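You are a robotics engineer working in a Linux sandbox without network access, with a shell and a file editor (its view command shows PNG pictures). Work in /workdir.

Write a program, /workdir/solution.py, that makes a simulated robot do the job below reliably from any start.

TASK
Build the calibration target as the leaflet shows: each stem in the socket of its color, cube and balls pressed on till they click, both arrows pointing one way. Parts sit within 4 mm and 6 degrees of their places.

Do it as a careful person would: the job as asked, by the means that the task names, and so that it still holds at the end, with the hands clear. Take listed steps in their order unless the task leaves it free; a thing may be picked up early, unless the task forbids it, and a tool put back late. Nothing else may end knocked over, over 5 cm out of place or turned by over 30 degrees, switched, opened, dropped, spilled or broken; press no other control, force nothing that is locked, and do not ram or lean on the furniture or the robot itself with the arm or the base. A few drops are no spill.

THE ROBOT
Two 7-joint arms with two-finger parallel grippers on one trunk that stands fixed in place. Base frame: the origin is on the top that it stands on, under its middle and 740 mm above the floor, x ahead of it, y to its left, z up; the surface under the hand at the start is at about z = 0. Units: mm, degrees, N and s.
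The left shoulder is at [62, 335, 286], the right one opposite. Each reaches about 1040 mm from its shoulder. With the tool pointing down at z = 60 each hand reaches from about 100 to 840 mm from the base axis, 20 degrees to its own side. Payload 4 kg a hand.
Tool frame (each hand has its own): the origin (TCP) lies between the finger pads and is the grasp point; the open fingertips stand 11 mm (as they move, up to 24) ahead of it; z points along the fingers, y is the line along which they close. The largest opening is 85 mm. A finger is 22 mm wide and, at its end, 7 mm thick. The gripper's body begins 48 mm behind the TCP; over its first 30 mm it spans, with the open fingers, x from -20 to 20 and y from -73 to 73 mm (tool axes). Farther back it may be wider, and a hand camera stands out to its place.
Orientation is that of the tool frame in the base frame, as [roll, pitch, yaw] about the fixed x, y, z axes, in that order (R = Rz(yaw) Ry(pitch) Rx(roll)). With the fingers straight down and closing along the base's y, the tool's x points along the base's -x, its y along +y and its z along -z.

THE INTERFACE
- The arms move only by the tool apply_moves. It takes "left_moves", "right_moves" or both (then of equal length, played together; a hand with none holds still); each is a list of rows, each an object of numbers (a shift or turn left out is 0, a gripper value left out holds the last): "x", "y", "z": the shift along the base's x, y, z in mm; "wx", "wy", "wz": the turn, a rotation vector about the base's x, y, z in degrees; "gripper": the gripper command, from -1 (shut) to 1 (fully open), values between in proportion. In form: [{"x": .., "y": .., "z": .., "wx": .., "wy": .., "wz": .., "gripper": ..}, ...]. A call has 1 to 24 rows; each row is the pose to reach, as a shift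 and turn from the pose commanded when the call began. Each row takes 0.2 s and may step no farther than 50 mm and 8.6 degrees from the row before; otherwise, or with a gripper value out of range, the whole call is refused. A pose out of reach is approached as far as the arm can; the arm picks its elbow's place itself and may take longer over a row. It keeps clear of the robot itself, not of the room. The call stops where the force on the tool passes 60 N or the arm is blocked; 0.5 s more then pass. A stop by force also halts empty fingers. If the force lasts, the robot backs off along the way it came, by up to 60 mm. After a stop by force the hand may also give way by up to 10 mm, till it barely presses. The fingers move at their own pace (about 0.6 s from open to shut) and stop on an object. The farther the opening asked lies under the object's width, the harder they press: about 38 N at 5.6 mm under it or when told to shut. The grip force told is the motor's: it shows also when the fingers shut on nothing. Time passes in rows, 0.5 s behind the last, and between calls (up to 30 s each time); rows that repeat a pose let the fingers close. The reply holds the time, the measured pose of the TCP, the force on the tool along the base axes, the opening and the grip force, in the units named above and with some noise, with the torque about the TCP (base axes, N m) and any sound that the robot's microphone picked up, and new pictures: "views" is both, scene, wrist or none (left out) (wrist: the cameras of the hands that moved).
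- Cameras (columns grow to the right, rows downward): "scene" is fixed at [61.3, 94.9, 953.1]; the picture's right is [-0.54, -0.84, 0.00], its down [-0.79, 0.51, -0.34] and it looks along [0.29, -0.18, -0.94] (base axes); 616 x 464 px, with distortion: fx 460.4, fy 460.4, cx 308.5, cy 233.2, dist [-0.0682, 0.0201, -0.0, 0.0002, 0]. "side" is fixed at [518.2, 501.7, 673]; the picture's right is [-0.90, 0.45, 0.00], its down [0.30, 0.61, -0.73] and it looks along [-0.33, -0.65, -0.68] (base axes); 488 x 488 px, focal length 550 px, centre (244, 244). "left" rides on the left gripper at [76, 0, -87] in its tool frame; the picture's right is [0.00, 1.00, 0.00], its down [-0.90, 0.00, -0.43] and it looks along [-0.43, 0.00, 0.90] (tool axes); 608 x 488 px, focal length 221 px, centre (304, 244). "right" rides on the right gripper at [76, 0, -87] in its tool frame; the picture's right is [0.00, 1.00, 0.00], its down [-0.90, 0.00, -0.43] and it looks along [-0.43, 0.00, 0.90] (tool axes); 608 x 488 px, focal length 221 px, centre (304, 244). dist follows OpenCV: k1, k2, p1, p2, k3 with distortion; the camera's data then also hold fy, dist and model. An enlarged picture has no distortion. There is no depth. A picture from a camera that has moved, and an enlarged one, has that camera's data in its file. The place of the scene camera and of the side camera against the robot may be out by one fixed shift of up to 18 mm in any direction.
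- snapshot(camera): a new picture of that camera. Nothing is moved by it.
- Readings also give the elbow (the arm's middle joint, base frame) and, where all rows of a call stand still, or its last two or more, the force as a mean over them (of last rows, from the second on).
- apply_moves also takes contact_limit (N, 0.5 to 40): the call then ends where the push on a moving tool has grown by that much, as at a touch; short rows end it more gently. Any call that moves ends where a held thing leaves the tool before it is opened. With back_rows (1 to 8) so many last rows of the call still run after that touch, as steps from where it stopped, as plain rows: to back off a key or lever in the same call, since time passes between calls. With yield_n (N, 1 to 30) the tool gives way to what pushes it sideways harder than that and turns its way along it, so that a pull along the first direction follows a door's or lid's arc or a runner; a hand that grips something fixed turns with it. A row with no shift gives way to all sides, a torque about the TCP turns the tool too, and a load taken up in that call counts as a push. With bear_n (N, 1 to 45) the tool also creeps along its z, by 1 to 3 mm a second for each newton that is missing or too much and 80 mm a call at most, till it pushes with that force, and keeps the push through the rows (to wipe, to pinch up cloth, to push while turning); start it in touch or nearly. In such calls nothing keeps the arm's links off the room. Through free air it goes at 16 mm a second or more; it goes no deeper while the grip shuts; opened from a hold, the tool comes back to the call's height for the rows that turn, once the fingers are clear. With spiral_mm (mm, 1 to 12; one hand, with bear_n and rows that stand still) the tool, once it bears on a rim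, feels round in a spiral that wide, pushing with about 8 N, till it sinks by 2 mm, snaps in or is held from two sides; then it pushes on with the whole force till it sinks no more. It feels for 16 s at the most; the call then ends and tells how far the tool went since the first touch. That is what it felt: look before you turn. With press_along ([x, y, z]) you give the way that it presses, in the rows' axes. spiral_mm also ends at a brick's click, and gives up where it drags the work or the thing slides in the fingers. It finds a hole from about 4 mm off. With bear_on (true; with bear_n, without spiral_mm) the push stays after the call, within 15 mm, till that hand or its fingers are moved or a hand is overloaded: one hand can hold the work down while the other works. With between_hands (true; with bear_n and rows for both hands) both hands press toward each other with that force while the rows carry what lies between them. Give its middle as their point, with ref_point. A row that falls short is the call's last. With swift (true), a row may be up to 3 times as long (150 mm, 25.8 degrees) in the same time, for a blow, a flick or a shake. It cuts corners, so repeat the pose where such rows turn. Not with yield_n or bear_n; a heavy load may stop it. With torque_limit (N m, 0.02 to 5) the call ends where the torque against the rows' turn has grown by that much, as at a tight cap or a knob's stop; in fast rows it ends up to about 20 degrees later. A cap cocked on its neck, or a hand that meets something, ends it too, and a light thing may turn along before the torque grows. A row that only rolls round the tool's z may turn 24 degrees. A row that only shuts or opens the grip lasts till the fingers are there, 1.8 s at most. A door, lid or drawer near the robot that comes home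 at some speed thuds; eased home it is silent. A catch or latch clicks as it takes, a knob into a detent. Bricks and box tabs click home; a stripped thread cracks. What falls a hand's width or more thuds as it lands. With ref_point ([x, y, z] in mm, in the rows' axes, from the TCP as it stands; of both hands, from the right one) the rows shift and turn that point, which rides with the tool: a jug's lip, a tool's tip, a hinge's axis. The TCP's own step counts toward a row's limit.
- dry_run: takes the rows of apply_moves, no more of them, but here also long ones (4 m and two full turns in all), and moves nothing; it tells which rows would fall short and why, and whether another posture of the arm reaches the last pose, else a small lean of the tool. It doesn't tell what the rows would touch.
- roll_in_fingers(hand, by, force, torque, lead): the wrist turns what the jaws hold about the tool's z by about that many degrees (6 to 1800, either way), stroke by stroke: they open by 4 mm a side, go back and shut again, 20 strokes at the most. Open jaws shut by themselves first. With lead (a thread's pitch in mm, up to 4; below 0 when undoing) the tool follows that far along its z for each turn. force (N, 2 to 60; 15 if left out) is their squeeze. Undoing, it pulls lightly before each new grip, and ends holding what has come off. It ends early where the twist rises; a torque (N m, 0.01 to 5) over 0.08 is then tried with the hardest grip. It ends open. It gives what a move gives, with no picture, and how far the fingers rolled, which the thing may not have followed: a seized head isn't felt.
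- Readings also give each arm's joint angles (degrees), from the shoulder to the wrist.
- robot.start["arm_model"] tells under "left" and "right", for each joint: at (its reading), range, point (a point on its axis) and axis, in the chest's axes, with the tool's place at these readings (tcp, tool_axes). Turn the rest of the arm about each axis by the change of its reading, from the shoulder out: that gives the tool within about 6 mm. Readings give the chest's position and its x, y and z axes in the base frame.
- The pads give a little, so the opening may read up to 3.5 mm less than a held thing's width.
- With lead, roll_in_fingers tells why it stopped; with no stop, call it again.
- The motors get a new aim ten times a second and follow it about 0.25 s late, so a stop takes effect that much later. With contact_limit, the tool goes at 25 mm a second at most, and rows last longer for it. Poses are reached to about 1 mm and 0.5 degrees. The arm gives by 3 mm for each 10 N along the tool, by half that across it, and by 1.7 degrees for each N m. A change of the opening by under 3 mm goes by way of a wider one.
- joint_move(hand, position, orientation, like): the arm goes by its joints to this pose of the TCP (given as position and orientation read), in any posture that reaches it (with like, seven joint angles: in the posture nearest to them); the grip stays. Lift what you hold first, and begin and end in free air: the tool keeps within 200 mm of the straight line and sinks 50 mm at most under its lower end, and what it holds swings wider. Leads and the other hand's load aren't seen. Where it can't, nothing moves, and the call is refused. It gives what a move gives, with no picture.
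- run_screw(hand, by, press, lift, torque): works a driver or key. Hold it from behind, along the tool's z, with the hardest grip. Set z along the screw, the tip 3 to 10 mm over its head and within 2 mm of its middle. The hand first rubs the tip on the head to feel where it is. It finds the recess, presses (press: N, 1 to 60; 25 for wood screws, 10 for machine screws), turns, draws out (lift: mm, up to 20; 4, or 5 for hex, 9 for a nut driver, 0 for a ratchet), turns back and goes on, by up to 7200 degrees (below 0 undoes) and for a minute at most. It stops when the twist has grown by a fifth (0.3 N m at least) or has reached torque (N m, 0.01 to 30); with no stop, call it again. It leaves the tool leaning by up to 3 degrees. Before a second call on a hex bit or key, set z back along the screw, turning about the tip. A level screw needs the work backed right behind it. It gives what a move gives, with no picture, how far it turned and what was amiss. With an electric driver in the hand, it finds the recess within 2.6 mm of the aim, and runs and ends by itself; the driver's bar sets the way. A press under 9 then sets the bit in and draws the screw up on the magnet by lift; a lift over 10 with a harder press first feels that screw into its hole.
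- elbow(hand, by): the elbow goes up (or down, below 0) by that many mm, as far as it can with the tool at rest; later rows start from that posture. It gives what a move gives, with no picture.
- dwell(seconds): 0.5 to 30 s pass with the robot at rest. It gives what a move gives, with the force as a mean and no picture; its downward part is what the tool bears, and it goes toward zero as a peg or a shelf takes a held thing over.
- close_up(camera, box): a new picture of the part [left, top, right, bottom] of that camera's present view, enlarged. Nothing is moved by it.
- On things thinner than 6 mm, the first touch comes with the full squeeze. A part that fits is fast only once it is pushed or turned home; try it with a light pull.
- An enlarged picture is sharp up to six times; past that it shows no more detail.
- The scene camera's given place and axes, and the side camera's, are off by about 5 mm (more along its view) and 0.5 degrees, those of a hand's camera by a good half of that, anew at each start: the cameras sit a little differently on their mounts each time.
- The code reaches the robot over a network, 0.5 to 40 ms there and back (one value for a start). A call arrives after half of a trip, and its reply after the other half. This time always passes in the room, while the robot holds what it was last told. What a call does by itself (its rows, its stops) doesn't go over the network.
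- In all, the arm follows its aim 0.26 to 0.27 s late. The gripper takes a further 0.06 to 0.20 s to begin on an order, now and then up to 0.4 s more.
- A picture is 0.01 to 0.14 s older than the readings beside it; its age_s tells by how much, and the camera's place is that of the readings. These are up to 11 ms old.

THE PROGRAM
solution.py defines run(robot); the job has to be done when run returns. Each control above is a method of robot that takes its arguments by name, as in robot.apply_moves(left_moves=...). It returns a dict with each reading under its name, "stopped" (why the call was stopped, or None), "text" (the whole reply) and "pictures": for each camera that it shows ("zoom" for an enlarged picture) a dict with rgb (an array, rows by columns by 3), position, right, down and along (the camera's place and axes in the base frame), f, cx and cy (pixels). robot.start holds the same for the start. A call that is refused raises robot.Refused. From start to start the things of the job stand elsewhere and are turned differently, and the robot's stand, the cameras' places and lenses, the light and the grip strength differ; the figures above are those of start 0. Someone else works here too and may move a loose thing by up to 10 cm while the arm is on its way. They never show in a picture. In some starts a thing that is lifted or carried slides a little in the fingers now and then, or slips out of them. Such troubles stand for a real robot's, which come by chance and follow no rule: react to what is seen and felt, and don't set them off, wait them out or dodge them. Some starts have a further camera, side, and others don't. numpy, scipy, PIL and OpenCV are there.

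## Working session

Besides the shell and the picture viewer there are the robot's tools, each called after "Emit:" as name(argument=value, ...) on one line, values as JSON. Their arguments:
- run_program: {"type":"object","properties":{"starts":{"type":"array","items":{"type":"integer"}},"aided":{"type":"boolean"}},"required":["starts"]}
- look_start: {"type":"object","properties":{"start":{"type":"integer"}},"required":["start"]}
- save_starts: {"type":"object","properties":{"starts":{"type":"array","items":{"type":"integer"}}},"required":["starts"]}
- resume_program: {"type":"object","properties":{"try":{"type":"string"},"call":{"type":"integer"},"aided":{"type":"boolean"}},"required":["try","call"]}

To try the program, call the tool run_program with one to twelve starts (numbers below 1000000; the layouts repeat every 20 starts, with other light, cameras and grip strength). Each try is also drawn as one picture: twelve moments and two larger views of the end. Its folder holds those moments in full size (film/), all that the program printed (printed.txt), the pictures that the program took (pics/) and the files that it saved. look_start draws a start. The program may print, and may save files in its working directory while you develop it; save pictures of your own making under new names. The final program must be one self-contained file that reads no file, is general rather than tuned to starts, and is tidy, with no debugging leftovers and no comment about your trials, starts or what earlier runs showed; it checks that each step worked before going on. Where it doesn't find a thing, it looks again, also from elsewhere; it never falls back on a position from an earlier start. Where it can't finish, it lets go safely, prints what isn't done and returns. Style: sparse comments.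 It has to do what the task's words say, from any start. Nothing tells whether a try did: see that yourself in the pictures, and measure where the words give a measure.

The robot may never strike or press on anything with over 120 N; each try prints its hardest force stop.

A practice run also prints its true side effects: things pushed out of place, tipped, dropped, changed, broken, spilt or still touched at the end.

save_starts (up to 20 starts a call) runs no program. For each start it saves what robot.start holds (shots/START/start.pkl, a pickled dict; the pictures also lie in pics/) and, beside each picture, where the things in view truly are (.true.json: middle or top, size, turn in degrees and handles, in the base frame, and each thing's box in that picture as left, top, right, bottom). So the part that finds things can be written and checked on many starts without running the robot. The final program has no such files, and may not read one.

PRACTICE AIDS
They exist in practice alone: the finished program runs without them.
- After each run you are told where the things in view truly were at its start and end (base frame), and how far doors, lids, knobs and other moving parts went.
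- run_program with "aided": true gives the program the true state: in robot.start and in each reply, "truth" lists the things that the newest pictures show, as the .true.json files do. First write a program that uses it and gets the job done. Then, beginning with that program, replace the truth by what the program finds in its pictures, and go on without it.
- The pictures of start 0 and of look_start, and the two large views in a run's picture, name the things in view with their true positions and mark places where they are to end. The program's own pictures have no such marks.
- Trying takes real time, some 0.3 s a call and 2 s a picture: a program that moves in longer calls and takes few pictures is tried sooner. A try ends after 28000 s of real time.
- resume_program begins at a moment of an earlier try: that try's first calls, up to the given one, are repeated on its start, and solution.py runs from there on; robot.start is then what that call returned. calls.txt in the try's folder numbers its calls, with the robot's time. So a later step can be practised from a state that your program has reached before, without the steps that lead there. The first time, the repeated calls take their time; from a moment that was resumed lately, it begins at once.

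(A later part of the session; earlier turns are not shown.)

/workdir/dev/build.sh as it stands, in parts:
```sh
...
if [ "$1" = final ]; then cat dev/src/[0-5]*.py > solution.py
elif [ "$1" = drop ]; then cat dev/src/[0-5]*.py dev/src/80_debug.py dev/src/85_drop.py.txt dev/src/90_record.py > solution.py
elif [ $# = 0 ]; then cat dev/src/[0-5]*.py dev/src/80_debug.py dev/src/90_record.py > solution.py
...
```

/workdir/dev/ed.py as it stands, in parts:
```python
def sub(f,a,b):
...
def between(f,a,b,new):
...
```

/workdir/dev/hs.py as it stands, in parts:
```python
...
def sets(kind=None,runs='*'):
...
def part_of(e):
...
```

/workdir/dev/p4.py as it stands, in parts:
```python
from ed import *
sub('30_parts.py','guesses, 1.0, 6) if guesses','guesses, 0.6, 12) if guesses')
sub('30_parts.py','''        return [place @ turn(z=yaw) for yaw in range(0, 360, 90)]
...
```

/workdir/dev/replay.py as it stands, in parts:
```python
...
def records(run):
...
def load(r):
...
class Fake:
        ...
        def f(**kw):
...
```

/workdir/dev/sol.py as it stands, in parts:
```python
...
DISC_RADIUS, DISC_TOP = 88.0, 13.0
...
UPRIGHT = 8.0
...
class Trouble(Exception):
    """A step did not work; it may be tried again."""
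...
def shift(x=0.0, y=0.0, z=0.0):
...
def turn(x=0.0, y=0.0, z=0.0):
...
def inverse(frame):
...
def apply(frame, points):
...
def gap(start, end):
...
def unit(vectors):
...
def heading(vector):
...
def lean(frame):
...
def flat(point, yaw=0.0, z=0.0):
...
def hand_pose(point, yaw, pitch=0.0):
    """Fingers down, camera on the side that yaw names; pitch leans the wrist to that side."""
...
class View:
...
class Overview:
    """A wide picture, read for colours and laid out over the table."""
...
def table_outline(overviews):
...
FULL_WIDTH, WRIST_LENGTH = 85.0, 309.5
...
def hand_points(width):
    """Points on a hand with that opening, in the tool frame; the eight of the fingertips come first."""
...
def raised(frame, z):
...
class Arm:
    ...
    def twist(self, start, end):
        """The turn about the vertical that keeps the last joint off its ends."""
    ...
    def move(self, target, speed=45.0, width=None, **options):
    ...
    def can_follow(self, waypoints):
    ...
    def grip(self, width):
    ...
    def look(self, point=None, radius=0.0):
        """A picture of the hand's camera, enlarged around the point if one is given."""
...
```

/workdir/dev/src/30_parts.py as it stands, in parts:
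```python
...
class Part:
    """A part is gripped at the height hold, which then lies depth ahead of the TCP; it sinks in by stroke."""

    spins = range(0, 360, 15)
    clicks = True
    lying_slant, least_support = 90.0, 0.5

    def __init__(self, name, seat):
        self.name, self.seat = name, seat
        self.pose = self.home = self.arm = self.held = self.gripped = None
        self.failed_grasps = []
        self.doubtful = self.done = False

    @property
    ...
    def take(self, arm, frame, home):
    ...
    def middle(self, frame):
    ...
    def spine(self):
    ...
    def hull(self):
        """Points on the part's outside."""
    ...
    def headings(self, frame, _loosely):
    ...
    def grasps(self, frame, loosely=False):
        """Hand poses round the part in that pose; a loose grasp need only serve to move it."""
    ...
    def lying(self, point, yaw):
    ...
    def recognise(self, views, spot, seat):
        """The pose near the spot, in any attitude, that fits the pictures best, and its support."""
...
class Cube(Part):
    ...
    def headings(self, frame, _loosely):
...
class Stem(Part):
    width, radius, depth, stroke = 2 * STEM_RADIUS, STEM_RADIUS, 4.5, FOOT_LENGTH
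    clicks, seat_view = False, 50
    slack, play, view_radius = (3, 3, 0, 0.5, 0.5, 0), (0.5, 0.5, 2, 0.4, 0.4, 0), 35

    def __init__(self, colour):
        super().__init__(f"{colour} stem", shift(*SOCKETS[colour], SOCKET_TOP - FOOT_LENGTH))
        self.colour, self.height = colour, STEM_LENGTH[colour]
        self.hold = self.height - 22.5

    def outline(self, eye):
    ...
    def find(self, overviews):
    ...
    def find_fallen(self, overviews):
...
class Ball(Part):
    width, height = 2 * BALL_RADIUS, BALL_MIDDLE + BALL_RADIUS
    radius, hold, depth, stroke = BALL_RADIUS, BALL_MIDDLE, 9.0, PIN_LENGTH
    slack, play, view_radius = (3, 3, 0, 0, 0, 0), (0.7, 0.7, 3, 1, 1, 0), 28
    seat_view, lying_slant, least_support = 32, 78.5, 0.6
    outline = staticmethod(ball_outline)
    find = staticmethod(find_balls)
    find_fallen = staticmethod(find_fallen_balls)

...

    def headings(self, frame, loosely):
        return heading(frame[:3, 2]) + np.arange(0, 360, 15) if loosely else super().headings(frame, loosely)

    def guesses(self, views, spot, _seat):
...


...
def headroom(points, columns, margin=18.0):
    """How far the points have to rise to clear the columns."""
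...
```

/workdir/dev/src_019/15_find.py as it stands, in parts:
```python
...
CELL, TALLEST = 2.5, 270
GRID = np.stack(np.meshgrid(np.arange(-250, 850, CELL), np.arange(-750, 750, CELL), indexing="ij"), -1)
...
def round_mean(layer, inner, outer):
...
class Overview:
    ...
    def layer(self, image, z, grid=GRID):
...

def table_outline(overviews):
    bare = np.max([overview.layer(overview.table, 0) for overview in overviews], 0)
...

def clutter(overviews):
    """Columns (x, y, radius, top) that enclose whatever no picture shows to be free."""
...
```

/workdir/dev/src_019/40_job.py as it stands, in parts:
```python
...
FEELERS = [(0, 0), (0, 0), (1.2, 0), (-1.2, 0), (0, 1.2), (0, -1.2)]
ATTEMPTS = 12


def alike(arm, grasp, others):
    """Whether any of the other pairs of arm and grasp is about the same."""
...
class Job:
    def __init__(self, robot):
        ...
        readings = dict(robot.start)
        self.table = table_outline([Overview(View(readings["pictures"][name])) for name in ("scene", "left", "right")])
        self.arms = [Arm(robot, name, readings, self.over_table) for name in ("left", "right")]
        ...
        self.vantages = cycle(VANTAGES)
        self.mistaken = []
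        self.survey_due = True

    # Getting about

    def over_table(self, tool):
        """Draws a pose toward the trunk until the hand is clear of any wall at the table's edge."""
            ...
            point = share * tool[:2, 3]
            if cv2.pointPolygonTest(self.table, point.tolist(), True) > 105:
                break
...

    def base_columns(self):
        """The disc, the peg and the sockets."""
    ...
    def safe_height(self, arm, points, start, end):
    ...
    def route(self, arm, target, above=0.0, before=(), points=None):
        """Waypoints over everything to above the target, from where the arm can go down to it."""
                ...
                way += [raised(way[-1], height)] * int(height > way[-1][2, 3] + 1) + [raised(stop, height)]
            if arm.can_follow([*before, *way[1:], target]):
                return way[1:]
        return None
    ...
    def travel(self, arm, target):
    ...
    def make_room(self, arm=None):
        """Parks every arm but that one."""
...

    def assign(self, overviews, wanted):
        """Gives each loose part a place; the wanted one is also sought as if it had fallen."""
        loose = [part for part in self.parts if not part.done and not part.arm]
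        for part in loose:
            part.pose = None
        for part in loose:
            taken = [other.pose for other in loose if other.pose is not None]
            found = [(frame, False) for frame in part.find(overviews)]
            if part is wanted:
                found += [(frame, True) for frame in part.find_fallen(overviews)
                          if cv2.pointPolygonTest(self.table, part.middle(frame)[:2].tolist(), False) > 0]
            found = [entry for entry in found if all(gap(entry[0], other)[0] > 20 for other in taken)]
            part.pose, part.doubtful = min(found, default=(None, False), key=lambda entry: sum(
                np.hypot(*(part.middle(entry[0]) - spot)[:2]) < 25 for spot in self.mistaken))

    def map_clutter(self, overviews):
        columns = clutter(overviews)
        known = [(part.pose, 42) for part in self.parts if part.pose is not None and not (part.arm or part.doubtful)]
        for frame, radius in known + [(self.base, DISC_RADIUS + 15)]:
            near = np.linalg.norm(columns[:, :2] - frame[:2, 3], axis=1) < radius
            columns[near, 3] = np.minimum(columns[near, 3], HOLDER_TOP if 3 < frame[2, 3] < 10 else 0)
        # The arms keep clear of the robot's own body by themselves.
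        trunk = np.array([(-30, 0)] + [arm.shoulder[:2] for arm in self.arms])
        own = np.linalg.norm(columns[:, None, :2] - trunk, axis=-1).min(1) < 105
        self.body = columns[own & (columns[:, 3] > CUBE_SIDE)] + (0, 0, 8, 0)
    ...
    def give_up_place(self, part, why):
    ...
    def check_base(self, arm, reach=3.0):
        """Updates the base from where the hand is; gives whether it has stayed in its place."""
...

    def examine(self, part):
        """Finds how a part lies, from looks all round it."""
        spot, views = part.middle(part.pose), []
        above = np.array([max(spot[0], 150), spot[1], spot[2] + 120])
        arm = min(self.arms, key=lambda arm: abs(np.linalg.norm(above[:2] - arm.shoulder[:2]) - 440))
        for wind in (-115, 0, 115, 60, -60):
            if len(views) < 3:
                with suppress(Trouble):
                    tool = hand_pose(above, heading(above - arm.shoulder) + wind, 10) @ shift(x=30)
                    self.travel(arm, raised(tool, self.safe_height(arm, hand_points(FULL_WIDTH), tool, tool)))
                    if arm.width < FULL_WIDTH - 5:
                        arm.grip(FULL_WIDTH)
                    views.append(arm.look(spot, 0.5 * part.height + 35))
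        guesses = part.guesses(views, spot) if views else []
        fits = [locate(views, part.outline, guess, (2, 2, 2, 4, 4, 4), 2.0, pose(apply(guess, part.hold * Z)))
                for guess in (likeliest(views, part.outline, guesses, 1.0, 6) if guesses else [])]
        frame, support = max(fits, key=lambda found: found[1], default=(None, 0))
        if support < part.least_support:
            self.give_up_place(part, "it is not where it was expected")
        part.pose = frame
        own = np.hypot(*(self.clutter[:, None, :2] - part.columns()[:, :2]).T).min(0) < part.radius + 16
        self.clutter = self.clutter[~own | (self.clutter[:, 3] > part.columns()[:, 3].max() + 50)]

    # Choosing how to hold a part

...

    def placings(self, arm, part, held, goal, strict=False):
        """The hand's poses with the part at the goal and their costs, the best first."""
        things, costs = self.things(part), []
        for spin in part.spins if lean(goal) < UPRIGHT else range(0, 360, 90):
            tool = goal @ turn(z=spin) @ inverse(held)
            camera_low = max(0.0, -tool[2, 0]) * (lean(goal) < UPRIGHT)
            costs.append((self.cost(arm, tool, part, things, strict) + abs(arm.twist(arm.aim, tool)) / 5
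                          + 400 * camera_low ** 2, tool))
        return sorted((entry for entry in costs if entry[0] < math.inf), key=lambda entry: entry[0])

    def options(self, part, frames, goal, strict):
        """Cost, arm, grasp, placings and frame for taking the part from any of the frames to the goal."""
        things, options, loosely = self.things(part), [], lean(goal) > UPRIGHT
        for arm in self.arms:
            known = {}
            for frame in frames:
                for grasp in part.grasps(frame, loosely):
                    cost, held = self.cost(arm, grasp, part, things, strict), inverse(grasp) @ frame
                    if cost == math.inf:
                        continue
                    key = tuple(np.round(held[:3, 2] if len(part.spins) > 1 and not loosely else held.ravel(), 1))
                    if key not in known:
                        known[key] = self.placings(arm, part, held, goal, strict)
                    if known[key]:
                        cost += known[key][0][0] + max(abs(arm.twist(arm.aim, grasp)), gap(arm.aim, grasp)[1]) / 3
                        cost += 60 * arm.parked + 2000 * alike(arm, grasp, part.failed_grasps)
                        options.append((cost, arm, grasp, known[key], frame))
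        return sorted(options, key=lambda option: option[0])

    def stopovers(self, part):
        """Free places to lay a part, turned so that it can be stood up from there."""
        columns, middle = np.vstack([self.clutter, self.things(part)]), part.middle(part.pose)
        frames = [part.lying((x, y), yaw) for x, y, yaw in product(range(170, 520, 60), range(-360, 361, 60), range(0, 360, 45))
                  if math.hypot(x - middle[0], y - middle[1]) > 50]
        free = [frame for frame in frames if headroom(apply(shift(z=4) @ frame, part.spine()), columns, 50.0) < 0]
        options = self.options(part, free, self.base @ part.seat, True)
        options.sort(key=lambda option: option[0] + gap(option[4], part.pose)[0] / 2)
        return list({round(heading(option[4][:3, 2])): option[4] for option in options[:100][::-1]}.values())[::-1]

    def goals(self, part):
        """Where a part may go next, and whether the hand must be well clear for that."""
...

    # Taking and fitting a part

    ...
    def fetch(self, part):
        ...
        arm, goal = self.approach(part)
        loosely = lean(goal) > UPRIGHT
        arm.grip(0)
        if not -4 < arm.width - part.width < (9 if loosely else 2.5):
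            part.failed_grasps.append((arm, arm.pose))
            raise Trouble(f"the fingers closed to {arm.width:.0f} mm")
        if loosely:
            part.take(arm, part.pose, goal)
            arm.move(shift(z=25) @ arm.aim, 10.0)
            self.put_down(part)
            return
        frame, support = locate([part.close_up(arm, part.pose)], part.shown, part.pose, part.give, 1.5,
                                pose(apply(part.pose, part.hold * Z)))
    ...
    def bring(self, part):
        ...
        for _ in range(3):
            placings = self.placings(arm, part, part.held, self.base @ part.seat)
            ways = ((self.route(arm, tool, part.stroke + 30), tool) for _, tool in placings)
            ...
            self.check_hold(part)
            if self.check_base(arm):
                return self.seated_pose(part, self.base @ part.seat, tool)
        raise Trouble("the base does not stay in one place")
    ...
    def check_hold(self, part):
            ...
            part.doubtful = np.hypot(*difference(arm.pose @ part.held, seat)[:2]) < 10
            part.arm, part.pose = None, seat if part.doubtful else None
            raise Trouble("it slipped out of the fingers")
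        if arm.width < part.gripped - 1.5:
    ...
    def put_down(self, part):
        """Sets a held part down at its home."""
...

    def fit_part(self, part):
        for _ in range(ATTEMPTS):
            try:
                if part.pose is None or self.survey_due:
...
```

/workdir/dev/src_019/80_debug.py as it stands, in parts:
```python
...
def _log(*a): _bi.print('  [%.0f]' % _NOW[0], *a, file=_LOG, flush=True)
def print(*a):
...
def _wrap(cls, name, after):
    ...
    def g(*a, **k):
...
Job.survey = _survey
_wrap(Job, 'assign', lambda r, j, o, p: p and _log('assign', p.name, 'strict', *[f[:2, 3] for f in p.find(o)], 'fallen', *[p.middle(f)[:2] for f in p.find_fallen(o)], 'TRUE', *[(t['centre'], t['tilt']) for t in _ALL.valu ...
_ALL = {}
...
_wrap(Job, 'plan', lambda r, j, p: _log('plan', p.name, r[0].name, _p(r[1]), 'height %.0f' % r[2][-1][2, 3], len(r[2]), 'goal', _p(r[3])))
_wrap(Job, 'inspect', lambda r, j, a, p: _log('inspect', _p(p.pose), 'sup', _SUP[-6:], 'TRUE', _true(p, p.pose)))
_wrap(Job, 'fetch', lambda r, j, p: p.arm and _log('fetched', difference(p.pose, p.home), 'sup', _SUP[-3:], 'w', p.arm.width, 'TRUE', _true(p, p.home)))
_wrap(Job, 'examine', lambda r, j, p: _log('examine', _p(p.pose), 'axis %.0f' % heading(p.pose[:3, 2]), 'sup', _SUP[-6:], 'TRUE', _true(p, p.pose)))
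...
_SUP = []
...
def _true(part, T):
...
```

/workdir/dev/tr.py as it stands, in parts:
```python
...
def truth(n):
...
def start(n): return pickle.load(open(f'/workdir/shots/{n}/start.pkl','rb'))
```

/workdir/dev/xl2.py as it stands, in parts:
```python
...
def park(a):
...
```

```bash
cd /workdir/dev; cat tr.py; cat > t18.py <<'EOF'
from tr import *
from sol import *
import sol
for n in range(20):
    st=start(n); T=table_outline([Overview(View(st['pictures'][c])) for c in ('scene','left','right')]); tt=truth(n)
    ts=[t for t in (tt.values() if isinstance(tt,dict) else tt) for t in (t if isinstance(t,list) else [t])]
    d=sorted((round(cv2.pointPolygonTest(T,[float(x) for x in t['centre'][:2]],True)),t['name'][:6],[int(x) for x in t['centre'][:2]]) for t in ts if t['name'].split()[-1] in('ball','stem','cube','base'))
    print(n,d[:2],T[:,0].min(0),T[:,0].max(0),[ (t['name'][:8],[int(x) for x in t['centre']]) for t in ts if 'leaf' in t['name'] or 'instr' in t['name']][:1])
EOF
python3 t18.py
```

```text
import json,glob,pickle,numpy as np
def truth(n):
    out=[];
    for f in sorted(glob.glob(f'/workdir/shots/{n}/pics/*.true.json')):
        j=json.load(open(f)); j=j if isinstance(j,list) else j['things']
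        for t in j:
            if not any(t['name']==o['name'] and np.allclose(t['centre'],o['centre'],atol=2) for o in out): out.append(t)
    return out
def start(n): return pickle.load(open(f'/workdir/shots/{n}/start.pkl','rb'))
0 [(219, 'code c', [351, -485]), (237, 'marker', [112, -90])] [-137.5 -705. ] [687.5 502.5] [('leaflet', [572, -111, 133])]
1 [(235, 'marker', [145, -242]), (251, 'marker', [111, -88])] [-147.5 -610. ] [692.5 602.5] [('leaflet', [555, 101, 133])]
2 [(225, 'marker', [175, -265]), (280, 'code c', [137, -208])] [-250.  -497.5] [847.5 685. ] [('leaflet', [493, -169, 133])]
3 [(248, 'green ', [200, 360]), (278, 'marker', [359, -291])] [-180. -600.] [637.5 607.5] [('leaflet', [511, -6, 133])]
4 [(245, 'marker', [14, -127]), (258, 'marker', [328, -281])] [-250. -655.] [587.5 565. ] [('leaflet', [450, -6, 133])]
5 [(215, 'code c', [306, -445]), (235, 'marker', [398, -425])] [-105. -660.] [737.5 552.5] [('leaflet', [616, -81, 133])]
6 [(196, 'marker', [486, -284]), (213, 'marker', [68, -180])] [-145. -610.] [682.5 600. ] [('leaflet', [560, 66, 133])]
7 [(268, 'green ', [263, 334]), (289, 'code c', [448, -229])] [ -80. -595.] [737.5 602.5] [('leaflet', [612, -13, 133])]
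8 [(215, 'marker', [424, -203]), (219, 'code c', [46, -187])] [-195. -565.] [640.  652.5] [('leaflet', [473, 62, 133])]
9 [(132, 'marker', [144, -230]), (161, 'marker', [108, -145])] [-150.  -607.5] [677.5 605. ] [('leaflet', [567, 14, 133])]
10 [(266, 'green ', [400, 239]), (269, 'marker', [462, -445])] [-107.5 -715. ] [732.5 505. ] [('leaflet', [622, -97, 133])]
11 [(230, 'marker', [256, -327]), (232, 'code c', [84, -118])] [-147.5 -557.5] [685. 665.] [('leaflet', [552, 88, 133])]
12 [(262, 'green ', [321, 295]), (266, 'marker', [184, -267])] [ -82.5 -650. ] [742.5 557.5] [('leaflet', [619, -50, 133])]
13 [(203, 'marker', [352, -501]), (210, 'code c', [175, -372])] [-192.5 -705. ] [637.5 482.5] [('leaflet', [510, -118, 133])]
14 [(244, 'green ', [301, 241]), (268, 'marker', [190, -154])] [ -80. -700.] [732.5 502.5] [('leaflet', [580, -47, 133])]
15 [(222, 'marker', [185, 173]), (236, 'code c', [143, 38])] [-142.5 -525. ] [695. 700.] [('leaflet', [556, 44, 133])]
16 [(176, 'marker', [306, -476]), (229, 'code c', [451, -341])] [-147.5 -652.5] [680. 555.] [('leaflet', [512, -5, 133])]
17 [(232, 'code c', [421, -418]), (275, 'green ', [277, 196])] [ -80. -650.] [740.  542.5] [('leaflet', [602, 26, 133])]
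18 [(206, 'code c', [289, -413]), (251, 'green ', [297, 305])] [ -40. -655.] [787.5 557.5] [('leaflet', [649, -155, 133])]
19 [(202, 'marker', [230, -408]), (209, 'marker', [299, -401])] [-145.  -612.5] [692.5 612.5] [('leaflet', [564, 63, 133])]
```

```bash
cd /workdir/dev; awk -F'[][]' '$2>=600' ../runs/019_start25/log.txt | cut -c1-230 | head -24
```

```text
[606] red stem: it is not where it was expected
  [609] plan ball on the yellow stem right (360.0 -245.0 27.5 y45.0 l0.0) height 313 1 goal (380.5 -10.9 92.0 y57.1 l0.0)
  [616] inspect (361.9 -242.4 0.0 y-0.0 l0.0) sup [0.94, 0.52, 0.96, 0.96, 0.41, 0.3] TRUE (array([0.1, 0.4, 0.5]), 0)
  [616] plan ball on the yellow stem right (361.9 -242.4 27.5 y45.0 l0.0) height 93 1 goal (380.5 -10.9 92.0 y-2.9 l0.0)
  [624] held moved [ 0.   0.  -0.1] [ 0.   0.1 -0. ] sup [0.93, 0.65, 0.94, 0.93, 0.65] TRUE (array([ 0.9,  0.5, -0. ]), 0)
  [624] fetched [ 0.1 -0.5  0.   0.  -0.  -0. ] sup [0.94, 0.93, 0.65] w 23.8 TRUE (array([ 1. , -0.1, 24.5]), 0)
  [628] base (329.8 -57.6 -0.0 y-17.9 l0.0) True sup [0.56]
  [629] held moved [ 0. -0. -0.] [ 0.   0.1 -0. ] sup [0.89, 0.9, 0.89, 0.72, 0.69] TRUE (array([ 0.3,  0. , -0. ]), 0)
  [629] align (380.4 -11.0 119.6 y42.2 l0.2) change [-0.4 -0.2 -0.  -0.1  0.1  0. ] sup [0.83]
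  [636] right (380.1 -11.0 119.8 y42.4 l0.1) F [-0.7  0.2  0.8] w 23.8 ['heard: snap', 'TOUCH']
  [636] press True [-0.3  0.   0.2  0.  -0.2  0.2]
  [639] seated True 0.98 [-0.3 -0.1  0.9  0.  -0.  -0. ]
[639] ball on the yellow stem: in place
  [639] plan ball on the green stem right (437.5 -292.5 27.5 y75.0 l0.0) height 204 2 goal (294.5 2.1 112.0 y-32.9 l0.0)
  [644] inspect (439.7 -292.4 -0.0 y0.0 l0.0) sup [0.76, 0.65, 0.94, 0.95, 0.94, 0.31] TRUE (array([0.3, 0.4, 0.5]), 0)
  [644] plan ball on the green stem right (439.7 -292.4 27.5 y75.0 l0.0) height 147 1 goal (294.5 2.1 112.0 y-2.9 l0.0)
  [654] held moved [ 0.   0.  -0.1] [ 0.   0.1 -0. ] sup [0.94, 0.61, 0.94, 0.94, 0.75] TRUE (array([ 0.3,  0.1, -0.1]), 0)
  [654] fetched [ 0.2 -0.3  0.   0.  -0.  -0. ] sup [0.94, 0.94, 0.75] w 24.1 TRUE (array([ 0.1, -0.2, 25.5]), 0)
  [658] base (330.0 -57.1 -0.0 y-17.9 l0.0) True sup [0.63]
  [659] held moved [-0. -0. -0.] [-0.  0. -0.] sup [0.92, 0.77, 0.7, 0.92, 0.84] TRUE (array([-0.1, -0.3,  0.6]), 0)
  [659] align (294.8 3.4 139.4 y72.0 l0.3) change [-0.1  0.  -0.  -0.   0.   0. ] sup [0.9]
  [666] right (294.7 3.4 139.8 y72.1 l0.2) F [ 0.1 -1.   1.3] w 24.1 ['heard: snap', 'TOUCH']
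  [666] press True [-0.1 -0.   0.4  0.2  0.   0.1]
  [669] seated True 0.99 [-0.2 -0.1  0.6  0.  -0.1 -0. ]
```

```bash
cd /workdir/dev; grep -nE "joint 6|assign red" ../runs/019_start25/log.txt | cut -c1-260 | tail -12; python3 - <<'EOF'
from tr import *
from sol import *
print([t for t in truth(5) if t['name']=='leaflet'])
st=start(5); print(table_outline([Overview(View(st['pictures'][c])) for c in ('scene','left','right')])[:,0].tolist())
EOF
```

```text
79:  [386] assign red stem strict [ 317.5 -160. ] [542.5 -45. ] [ 645. -175.] fallen [ 317.5 -175. ] [705.  107.5] [ 370.  -127.5] [ 665.  -162.5] TRUE ([321.0, -166.0, 12.0], 104)
84:  [436] assign red stem strict [ 322.5 -155. ] [540.  80.] fallen [ 320. -170.] [ 775.  -172.5] [ 695. -365.] [ 357.5 -110. ] TRUE ([321.0, -166.0, 12.0], 104)
89:  [485] assign red stem strict [ 320. -155.] [540.   82.5] fallen [ 317.5 -170. ] TRUE ([321.0, -166.0, 12.0], 104)
94:  [536] assign red stem strict [ 325.  -157.5] [ 620.  -197.5] [652.5 -37.5] [ 632.5 -272.5] fallen [ 320.  -172.5] [ 625.  -197.5] [ 375.  -127.5] [655. -30.] TRUE ([321.0, -166.0, 12.0], 104)
98:  [555] right (639.7 -201.8 321.9 y9.7 l7.6) F [-39.1 -20.9  -8.7] w 85.0 ['right hand out of reach, approached as far as the arm can: row 1 (row 1: joint 6 at its end (1 is at the shoul']
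100:  [577] assign red stem strict [ 322.5 -152.5] [537.5 -47.5] [542.5  82.5] fallen [ 317.5 -170. ] [ 357.5 -112.5] TRUE ([321.0, -166.0, 12.0], 104)
[{'name': 'leaflet', 'centre': [616.0, -81.0, 133.0], 'size': [420.0, 193.0, 265.0], 'yaw': -93.0, 'tilt': 0, 'foot_top_z': [0.0, 265.0], 'box': [0, 234, 312, 488]}]
[[737.5, 445.0], [732.5, 530.0], [730.0, 542.5], [727.5, 545.0], [600.0, 550.0], [462.5, 552.5], [-75.0, 552.5], [-80.0, 547.5], [-97.5, 480.0], [-102.5, 460.0], [-105.0, 445.0], [-105.0, -640.0], [-97.5, -647.5], [-92.5, -650.0], [-75.0, -657.5], [-67.5, -660.0], [425.0, -660.0], [707.5, -645.0], [710.0, -642.5], [725.0, -567.5], [737.5, 422.5]]
```

```bash
cd /workdir/dev; awk -F'[][]' '$2>=680 && $2<=800' ../runs/019_start20/log.txt | cut -c1-250 | head -24;  awk -F'[][]' '$2>=375 && $2<=395' ../runs/019_start20/log.txt | cut -c1-250; awk -F'[][]' '$2>=690 && $2<=720' ../runs/019_start32/log.txt | cut -c1-250
```

```text
  [684] base (331.8 -90.1 -0.0 y-56.7 l0.0) True sup [0.67]
  [686] held moved [ 1.  -0.   4.3] [-0.   1.4 -0. ] sup [0.28, 0.65, 0.9, 0.64, 0.96] TRUE (array([ 1.9, -0.2,  3.7]), 0)
  [686] align (343.2 -20.9 144.9 y18.0 l13.6) change [ 0.2 -0.   4.4 -0.4  1.4  0. ] sup [0.66]
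  [691] left (343.4 -20.4 144.9 y18.3 l13.4) F [0.3 0.6 0.5] w 24.5 ['heard: snap', 'TOUCH']
  [691] press True [ 0.2  0.5  0.   0.1 -0.2  0.3]
  [694] seated True 0.91 [-0.3  0.1  0.6 -0.  -0.   0. ]
[694] ball on the green stem: in place
  [694] plan ball on the blue stem left (185.9 -360.9 28.2 y-120.0 l12.0) height 111 2 goal (263.6 -77.5 132.0 y108.3 l0.0)
[702] ball on the blue stem: it is not seen standing where it was expected
  [709] left (232.5 -355.0 108.2 y-55.3 l2.9) F [ 0.2 -0.2  0.6] w 37.8 ['left hand out of reach, approached as far as the arm can: row 11 (row 11: the arm would meet the other arm; sh']
[709] ball on the blue stem: it is not where it was expected
  [729] assign ball on the blue stem strict [ 255. -385.] [350. 260.] [307.5 242.5] [172.5 -82.5] [422.5  77.5] [180. 255.] [377.5  60. ] [180.   67.5] fallen [ 250.  -382.5] [ 362.5 -137.5] [417.5  80. ] [312.5 245. ] [380.  65.] [350.  257.5] [480.
  [729] survey base (331.8 -90.1 -0.0 y-56.7 l0.0) bal(350 260 0 y0 l0)
  [735] plan ball on the blue stem left (350.0 260.0 27.5 y-105.0 l0.0) height 303 1 goal (263.6 -77.5 132.0 y18.3 l0.0)
[739] ball on the blue stem: it is not seen standing where it was expected
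[754] ball on the blue stem: it is not where it was expected
  [775] assign ball on the blue stem strict [ 255.  -382.5] [422.5  77.5] [350. 260.] [380.  60.] [310. 245.] [ 65. -60.] fallen [ 252.5 -385. ] [ 365.  -137.5] [420.   77.5] [382.5  65. ] [312.5 242.5] [482.5  87.5] [480.  25.] [350.  257.5] TRUE ([
  [775] survey base (331.8 -90.1 -0.0 y-56.7 l0.0) bal(422.5 77.5 0 y0 l0)
  [788] swing right (419.3 -380.1 379.7 y89.8 l0.1) [-8.  6.  0. 86.  0. 87. 98.]
  [788] plan ball on the blue stem left (422.5 77.5 27.5 y-105.0 l0.0) height 303 1 goal (263.6 -77.5 132.0 y18.3 l0.0)
[791] ball on the blue stem: it is not seen standing where it was expected
  [378] examine (377.6 -331.0 8.6 y-46.5 l79.2) axis -36 sup [0.9, 0.89, 0.7, 0.67, 0.61, 0.7] TRUE (array([ 0.2,  0. , -0.5]), 80)
  [378] plan ball on the yellow stem right (392.9 -340.0 26.8 y68.8 l12.0) height 111 1 goal (277.2 -287.2 8.8 y-45.0 l78.5)
  [391] right (393.7 -339.8 39.7 y68.7 l11.8) F [-0.4  0.4 -0.5] w 37.2 ['TOUCH']
[391] ball on the yellow stem: the right arm was stopped: stopped in row 7 (right hand): the force on the tool changed by as much as was asked; the commanded pose now lies on the row's line, as far along as the tool got
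  [693] examine (458.4 -409.2 8.9 y58.2 l79.3) axis 52 sup [0.84, 0.57, 0.63, 0.61, 0.56, 0.6] TRUE (array([-0.7,  0.1, -0.8]), 80)
  [693] plan ball on the blue stem right (468.8 -393.1 27.1 y112.3 l12.0) height 296 2 goal (422.8 -347.2 8.8 y-135.0 l78.5)
  [718] right (469.8 -393.8 37.1 y112.3 l12.1) F [0.2 0.2 0.5] w 37.2 ['TOUCH']
[718] ball on the blue stem: the right arm was stopped: stopped in row 10 (right hand): the force on the tool changed by as much as was asked; the commanded pose now lies on the row's line, as far along as the tool got
```

```bash
cd /workdir/dev; cat > p5.py <<'EOF'
from ed import *
between('15_find.py','def table_outline','def clutter','''def look_up(layer, points):
    cells = np.round((np.asarray(points)[..., :2] - GRID[0, 0]) / CELL).astype(int)
    return layer[tuple(np.clip(cells, 0, np.array(layer.shape) - 1).T)]


def bare_table(overviews):
    return np.max([overview.layer(overview.table, 0) for overview in overviews], 0)


def table_depth(overviews):
    """How far each place lies inside the table's edge, where there may be a wall."""
    _, patches = cv2.connectedComponents(np.uint8(round_mean(bare_table(overviews), 0, 15) > 0.9))
    largest = patches == np.bincount(patches[patches > 0], minlength=1).argmax()
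    table = cv2.fillConvexPoly(np.zeros(largest.shape, np.uint8), cv2.convexHull(cv2.findNonZero(np.uint8(largest))), 1)
    return CELL * cv2.distanceTransform(table, cv2.DIST_L2, 5)


''')
sub('30_parts.py','''    clicks = True
''','''    clicks = stands = True
''')
sub('30_parts.py','''    clicks, seat_view = False, 50''','''    clicks, stands, seat_view = False, False, 50''')
sub('30_parts.py','''        return heading(frame[:3, 2]) + np.arange(0, 360, 15) if loosely else super().headings(frame, loosely)
''','''        swerves = np.array([0, 15, -15, 30, -30] if loosely else [0])
        return np.add.outer(swerves, super().headings(frame, loosely)).ravel()
''')
sub('30_parts.py','32, 78.5, 0.6','32, 78.5, 0.55')
J='40_job.py'
sub(J,'ATTEMPTS = 12','ATTEMPTS = 18')
sub(J,'self.table = table_outline(','self.table = table_depth(')
sub(J,'''        self.mistaken = []
        self.survey_due = True
''','''        self.mistaken = []
        self.once_bare = None
        self.survey_due, self.fallen = True, False
''')
sub(J,'if cv2.pointPolygonTest(self.table, point.tolist(), True) > 105:','if look_up(self.table, point) > 105:')
sub(J,'''    def base_columns(self):''','''    def clear_of_walls(self, points):
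        return (look_up(self.table, points[points[:, 0] > 150]) > 0).all()

    def base_columns(self):''')
sub(J,'''            if arm.can_follow([*before, *way[1:], target]):
''','''            indoors = all(self.clear_of_walls(apply(stop, points)) for stop in detour + [target])
            if indoors and arm.can_follow([*before, *way[1:], target]):
''')
between(J,'    def assign(','    def map_clutter','''    def assign(self, overviews, wanted):
        """Gives each loose part a place; the wanted one is also sought as if it had fallen."""
        loose = [part for part in self.parts if not part.done and not part.arm]
        former, taken = [part.pose for part in loose], []
        for part, place in zip(loose, former):
            found = [(frame, False) for frame in part.find(overviews)]
            found += [(frame, True) for frame in part.find_fallen(overviews)] if part is wanted else []
            found = [(frame, doubtful) for frame, doubtful in found if look_up(self.table, part.middle(frame)) > 60
                     and all(gap(frame, other)[0] > 20 for other in taken)]
            part.pose, part.doubtful = min(found, default=(None, False), key=lambda entry: (
                self.unlikeliness(part.middle(entry[0])), place is not None and gap(entry[0], place)[0] > 25))
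            taken += [part.pose] if part.pose is not None else []
        if not self.fallen:
            self.once_bare = np.maximum(bare_table(overviews), overviews[0].ground)
            for frame in taken:
                self.once_bare[np.linalg.norm(GRID - frame[:2, 3], axis=-1) < 22] = 1
            self.once_bare = round_mean(self.once_bare, 0, 10)

    def unlikeliness(self, spot):
        """What was there before anything fell is hardly a fallen part."""
        misses = sum(np.hypot(*(spot - other)[:2]) < 25 for other in self.mistaken)
        return misses + 1.5 * (self.fallen and look_up(self.once_bare, spot) < 0.85)

''')
between(J,'    def examine(','    # Choosing how','''    def examine(self, part):
        """Finds how a part lies, from looks all round it."""
        spot, views = part.middle(part.pose), []
        arm = min(self.arms, key=lambda arm: abs(np.linalg.norm(spot[:2] - arm.shoulder[:2]) - 440))
        away = (spot - arm.shoulder) * (1, 1, 0)
        above = spot + unit(away) * max(0, 250 - np.linalg.norm(away)) + 120 * Z
        above[0] = max(above[0], 150)
        for wind in (-115, 0, 115, 60, -60):
            if len(views) < 3:
                with suppress(Trouble):
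                    tool = self.over_table(hand_pose(above, heading(above - arm.shoulder) + wind, 10) @ shift(x=30))
                    self.travel(arm, raised(tool, self.safe_height(arm, hand_points(FULL_WIDTH), tool, tool)))
                    if arm.width < FULL_WIDTH - 5:
                        arm.grip(FULL_WIDTH)
                    views.append(arm.look(spot, 0.5 * part.height + 35))
        frame, support = part.recognise(views, spot, self.base @ part.seat) if views else (None, 0)
        if support < part.least_support:
            self.give_up_place(part, "it is not where it was expected")
        part.pose = frame
        own = np.hypot(*(self.clutter[:, None, :2] - part.columns()[:, :2]).T).min(0) < part.radius + 16
        self.clutter = self.clutter[~own | (self.clutter[:, 3] > part.columns()[:, 3].max() + 50)]

''')
between(J,'    def placings(','    # Taking and fitting','''    def placings(self, arm, part, held, goal, strict=False):
        """The hand's poses with the part in any of the goal's poses and their costs, the best first."""
        things, tips, costs = self.things(part), hand_points(part.width)[:8], []
        for frame in goal:
            tool = frame @ inverse(held)
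            camera_low = max(0.0, -tool[2, 0]) * (frame[2, 3] > DISC_TOP)
            if apply(tool, tips)[:, 2].min() > -1.5:
                costs.append((self.cost(arm, tool, part, things, strict) + abs(arm.twist(arm.aim, tool)) / 5
                              + 400 * camera_low ** 2, tool))
        return sorted((entry for entry in costs if entry[0] < math.inf), key=lambda entry: entry[0])

    def options(self, part, frames, goal, strict):
        """Cost, arm, grasp, placings and frame for taking the part from any of the frames to the goal."""
        things, options, loosely = self.things(part), [], lean(goal[0]) > UPRIGHT
        for arm in self.arms:
            known = {}
            for frame in frames:
                for grasp in part.grasps(frame, loosely):
                    cost, held = self.cost(arm, grasp, part, things, strict), inverse(grasp) @ frame
                    if cost == math.inf:
                        continue
                    key = tuple(np.round(held[:3, 2] if len(goal) > 4 else held.ravel(), 1))
                    if key not in known:
                        known[key] = self.placings(arm, part, held, goal, strict)
                    if known[key]:
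                        cost += known[key][0][0] + max(abs(arm.twist(arm.aim, grasp)), gap(arm.aim, grasp)[1]) / 3
                        cost += 60 * arm.parked + 2000 * alike(arm, grasp, part.failed_grasps)
                        options.append((cost, arm, grasp, known[key], frame))
        return sorted(options, key=lambda option: option[0])

    def free_poses(self, part, frames):
        """Those of the part's poses that are well clear of everything and of where it is, the nearest first."""
        columns = np.vstack([self.clutter, self.things()])
        free = [frame for frame in frames if headroom(apply(shift(z=4) @ frame, part.spine()), columns, 50.0) < 0]
        return sorted(free, key=lambda frame: gap(frame, part.pose)[0])

    def stopovers(self, part, goal):
        """Free places to lay a part, turned so that it can be brought to the goal from there."""
        frames = [part.lying(point, yaw) for point, yaw in product(SPARE_PLACES, range(0, 360, 45))]
        options = self.options(part, self.free_poses(part, frames), goal, True)
        options.sort(key=lambda option: option[0] + gap(option[4], part.pose)[0])
        return list({round(heading(option[4][:3, 2])): option[4] for option in options[:100][::-1]}.values())[::-1]

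    def seats(self, part):
        return spun(self.base @ part.seat, part.spins)

    def goals(self, part):
        """Where a part may go next, and whether the hand must be well clear for that.

        A fallen cube or ball is first stood on the table; if need be, a fallen part is laid elsewhere before that.
        """
        goals = [self.seats(part)]
        if lean(part.pose) > UPRIGHT:
            if part.stands:
                places = self.free_poses(part, [flat(point) for point in SPARE_PLACES])
                goals = [spun(frame, Part.spins) for frame in places[:6:2]] + goals
            yield from product(goals, [True])
            for strict, stopover in product((True, False), self.stopovers(part, goals[0])):
                yield spun(stopover, range(0, 360, 90)), strict
        yield goals[0], False

    def plan(self, part):
        """The arm, the grasp, the way to it and where the part then goes."""
        for goal, strict in self.goals(part):
            blocked = []
            for _, arm, grasp, placings, _ in self.options(part, [part.pose], goal, strict):
                if not alike(arm, grasp, blocked + part.failed_grasps * strict):
                    self.make_room(arm)
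                    way, held = self.route(arm, grasp, 65.0), inverse(grasp) @ part.pose
                    loaded = np.vstack([hand_points(part.width), apply(held, part.hull())])
                    for _, tool in placings[:6:2] if way else []:
                        if self.route(arm, tool, part.stroke + 30, way + [grasp], loaded):
                            return arm, grasp, way, min(goal, key=lambda frame: gap(frame, tool @ held)[1])
                    blocked.append((arm, grasp))
        self.give_up_place(part, "it is out of reach")

''')
sub(J,'''def alike(''','''def spun(frame, spins):
    return [frame @ turn(z=spin) for spin in spins]


def alike(''')
sub(J,'ATTEMPTS = 18','SPARE_PLACES = list(product(range(170, 520, 60), range(-360, 361, 60)))\nATTEMPTS = 18')
sub(J,'''        loosely = lean(goal) > UPRIGHT
        arm.grip(0)
        if not -4 < arm.width - part.width < (9 if loosely else 2.5):''','''        aside = gap(goal, self.base @ part.seat)[0] > 5
        arm.grip(0)
        if not -4 < arm.width - part.width < (9 if lean(goal) > UPRIGHT else 2.5):''')
sub(J,'''        if loosely:
            part.take(arm, part.pose, goal)
            arm.move(shift(z=25) @ arm.aim, 10.0)
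            self.put_down(part)
            return
''','''        if aside:
            part.take(arm, part.pose, goal)
            arm.move(shift(z=25) @ arm.aim, 10.0)
            self.put_down(part)
            part.doubtful = lean(goal) > UPRIGHT
            return
''')
sub(J,'self.placings(arm, part, part.held, self.base @ part.seat)','self.placings(arm, part, part.held, self.seats(part))')
sub(J,'''            if self.check_base(arm):
                return self.seated_pose''','''            steep = 180 - lean(tool) < 30
            with suppress(*[] if steep else [Trouble]):
                if not self.check_base(arm):
                    continue
            return self.seated_pose''')
sub(J,'''            part.arm, part.pose = None, seat if part.doubtful else None
''','''            part.arm, part.pose, self.fallen = None, seat if part.doubtful else None, True
''')
sub(J,'''    def fit_part(self, part):
''','''    def fit_part(self, part):
        self.mistaken.clear()
''')
EOF
python3 p5.py; ./build.sh; grep -n "def bring" -A22 src/40_job.py
```

```text
432:    def bring(self, part):
433-        """Carries the part over its seat; gives the hand's pose with the part seated."""
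434-        arm = part.arm
435-        for _ in range(3):
436-            placings = self.placings(arm, part, part.held, self.seats(part))
437-            ways = ((self.route(arm, tool, part.stroke + 30), tool) for _, tool in placings)
438-            way, tool = next((option for option in ways if option[0]), (None, None))
439-            if way is None:
440-                part.failed_grasps.append((arm, part.home @ inverse(part.held)))
441-                self.put_down(part)
442-                raise Trouble("its seat is out of reach")
443-            self.follow(arm, way)
444-            self.check_hold(part)
445-            steep = 180 - lean(tool) < 30
446-            with suppress(*[] if steep else [Trouble]):
447-                if not self.check_base(arm):
448-                    continue
449-            return self.seated_pose(part, self.base @ part.seat, tool)
450-        raise Trouble("the base does not stay in one place")
451-
452-    @staticmethod
453-    def seated_pose(part, seat, near):
454-        tool = seat @ inverse(part.held)
```

```bash
cd /workdir/dev; cat > p6.py <<'EOF'
from ed import *
J='40_job.py'
sub(J,'''            steep = 180 - lean(tool) < 30
            with suppress(*[] if steep else [Trouble]):
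                if not self.check_base(arm):
                    continue
            return self.seated_pose''','''            if self.check_base(arm):
                return self.seated_pose''')
sub(J,'''            self.survey_due = True
            raise Trouble("the base is not where it was")
''','''            self.survey_due = True
            if lean(view.frame) < 130:  # so flat a look shows too little
                return True
            raise Trouble("the base is not where it was")
''')
sub('80_debug.py',"""_wrap(Job, 'assign', lambda r, j, o, p: p and _log('assign', p.name, 'strict', *[f[:2, 3] for f in p.find(o)], 'fallen', *[p.middle(f)[:2] for f in p.find_fallen(o)], 'TRUE', *[(t['centre'], t['tilt']) for t in _ALL.values() if t['name'] == ('marker ball' if isinstance(p, Ball) else 'code cube' if isinstance(p, Cube) else p.name)]))""",
"""_wrap(Job, 'assign', lambda r, j, o, p: p and _log('assign', p.name, p.pose is not None and p.middle(p.pose)[:2], '?' * p.doubtful, 'TRUE', *[(t['centre'], t['tilt']) for t in _ALL.values() if t['name'] == ('marker ball' if isinstance(p, Ball) else 'code cube' if isinstance(p, Cube) else p.name) and (t['centre'][2] < 80 or not isinstance(p, Ball))]))""")
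sub('80_debug.py',"'sup', _SUP[-6:], 'TRUE', _true(p, p.pose)))\n_wrap(Job, 'check_base'","'sup', _SUP[-3:], 'TRUE', _true(p, p.pose)))\n_wrap(Job, 'check_base'")
EOF
python3 p6.py; ./build.sh; cat > t19.py <<'EOF'
# plan offline from harvested examine results (dry runs always pass)
from hs import *
from replay import records,load
import sys,time
starts={}
for k,e in enumerate(sets('examine')):
    if k not in (0,10,13,20,26,39,53,58,59,72,18): continue
    p0=part_of(e); T,s=p0.recognise(views(e),p0.middle(p0.pose),e['state']['base']@p0.seat)
    class R:
        class Refused(Exception): pass
        start=load(records('/workdir/runs/'+e['run'])[1][0][2])
        def dry_run(s,**k): return {'text':''}
    j=Job(R()); j.make_room=lambda *a:None; st=e['state']; j.base,j.clutter,j.body=st['base'],st['clutter'],st['body']
    for a in j.arms: a.aim=a.park; a.readings[a.name+'_position']=a.park[:3,3]
    for q,(n,P,done,doubt) in zip(j.parts,st['parts']):
        q.pose,q.done,q.doubtful=P,done,doubt
        if n==e['part']: part=q
    part.pose,part.doubtful=T,True
    own = np.hypot(*(j.clutter[:, None, :2] - part.columns()[:, :2]).T).min(0) < part.radius + 16
    j.clutter = j.clutter[~own | (j.clutter[:, 3] > part.columns()[:, 3].max() + 50)]
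    print(k,part.name[:8],part.middle(T).round(),round(lean(T)),'axis',round(heading(T[:3,2])))
    for step in range(4):
        t=time.time()
        try: arm,g,way,goal=j.plan(part)
        except Trouble as tr: print('   ',tr); break
        tool=goal@inverse(part.pose)@g
        print('   ',arm.name,'grasp y%.0f tilt %.0f camz %.1f'%(heading(g[:3,0]),180-lean(g),g[2,0]),'-> goal',goal[:3,3].round(),'lean %.0f'%lean(goal),'hand tilt %.0f camz %.1f'%(180-lean(tool),tool[2,0]),'%.1fs'%(time.time()-t))
        if gap(goal,j.base@part.seat)[0]<5: break
        part.pose=goal
EOF
python3 t19.py
```

```text
0 ball on  [ 390. -340.   12.] 79 axis -36
    right grasp y-66 tilt 12 camz -0.2 -> goal [ 290. -318.    9.] lean 78 hand tilt 12 camz -0.2 6.4s
    left grasp y-90 tilt 33 camz 0.5 -> goal [ 350. -360.    0.] lean 0 hand tilt 46 camz -0.7 0.2s
    right grasp y60 tilt 0 camz 0.0 -> goal [401. -86.  92.] lean 0 hand tilt 0 camz -0.0 0.9s
10 yellow s [327.  39.  17.] 71 axis -104
    left grasp y-104 tilt 12 camz 0.2 -> goal [ 232. -180.    6.] lean 90 hand tilt 7 camz -0.1 4.4s
    left grasp y180 tilt 45 camz -0.7 -> goal [381. -11.  16.] lean 0 hand tilt 45 camz 0.7 0.2s
13 red stem [ 321. -166.   12.] 104 axis -122
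    left grasp y-122 tilt 45 camz -0.7 -> goal [ 351. -123.   16.] lean 0 hand tilt 59 camz 0.9 0.1s
18 blue ste [430. -84.  15.] 100 axis -56
    right grasp y-56 tilt 0 camz 0.0 -> goal [242. -72.   6.] lean 90 hand tilt 10 camz 0.2 2.6s
    right grasp y135 tilt 45 camz -0.7 -> goal [418. -25.  16.] lean 0 hand tilt 45 camz 0.7 0.2s
20 yellow s [279.  72.  20.] 66 axis -68
    right grasp y112 tilt 22 camz 0.4 -> goal [292.  29.  16.] lean 0 hand tilt 44 camz -0.7 0.1s
26 green st [97. -3.  6.] 91 axis 175
    left grasp y-5 tilt 0 camz 0.0 -> goal [172.  62.   6.] lean 90 hand tilt 1 camz -0.0 4.4s
    left grasp y45 tilt 45 camz -0.7 -> goal [176. -33.  16.] lean 0 hand tilt 45 camz 0.7 0.2s
39 ball on  [ 468. -397.   12.] 79 axis 52
    right grasp y-143 tilt 22 camz -0.4 -> goal [ 428. -300.    9.] lean 78 hand tilt 22 camz -0.4 8.5s
    left grasp y180 tilt 45 camz -0.7 -> goal [ 470. -360.    0.] lean 0 hand tilt 34 camz 0.6 0.2s
    right grasp y90 tilt 0 camz 0.0 -> goal [389.   3. 132.] lean 0 hand tilt 0 camz -0.0 0.7s
53 cube [206.  54.  20.] 90 axis -171
    left grasp y-171 tilt 33 camz -0.5 -> goal [170. -60.   0.] lean 0 hand tilt 57 camz 0.8 0.3s
    left grasp y-30 tilt 0 camz 0.0 -> goal [329.  75.  34.] lean 0 hand tilt 0 camz 0.0 0.2s
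58 ball on  [ 451. -123.   12.] 79 axis 118
    left grasp y-32 tilt 33 camz 0.5 -> goal [ 363. -107.    9.] lean 78 hand tilt 33 camz 0.5 6.7s
    left grasp y-135 tilt 33 camz -0.5 -> goal [ 410. -180.    0.] lean 0 hand tilt 46 camz 0.7 0.2s
    right grasp y90 tilt 0 camz 0.0 -> goal [280. 124. 112.] lean 0 hand tilt 0 camz -0.0 0.9s
59 ball on  [368. -36.  11.] 82 axis -81
    right grasp y129 tilt 12 camz 0.2 -> goal [ 368. -120.    9.] lean 78 hand tilt 10 camz 0.2 8.3s
    left grasp y-0 tilt 45 camz 0.7 -> goal [ 410. -180.    0.] lean 0 hand tilt 34 camz -0.6 0.3s
    left grasp y-105 tilt 0 camz 0.0 -> goal [280. 124. 112.] lean 0 hand tilt 0 camz 0.0 1.0s
72 ball on  [211. -89.  25.] 76 axis -24
    left grasp y-174 tilt 12 camz -0.2 -> goal [ 243. -253.    9.] lean 78 hand tilt 10 camz -0.2 10.0s
    left grasp y-45 tilt 45 camz 0.7 -> goal [ 290. -300.    0.] lean 0 hand tilt 34 camz -0.6 0.2s
    left grasp y-90 tilt 0 camz 0.0 -> goal [ 192. -110.  112.] lean 0 hand tilt 0 camz -0.0 0.6s
```

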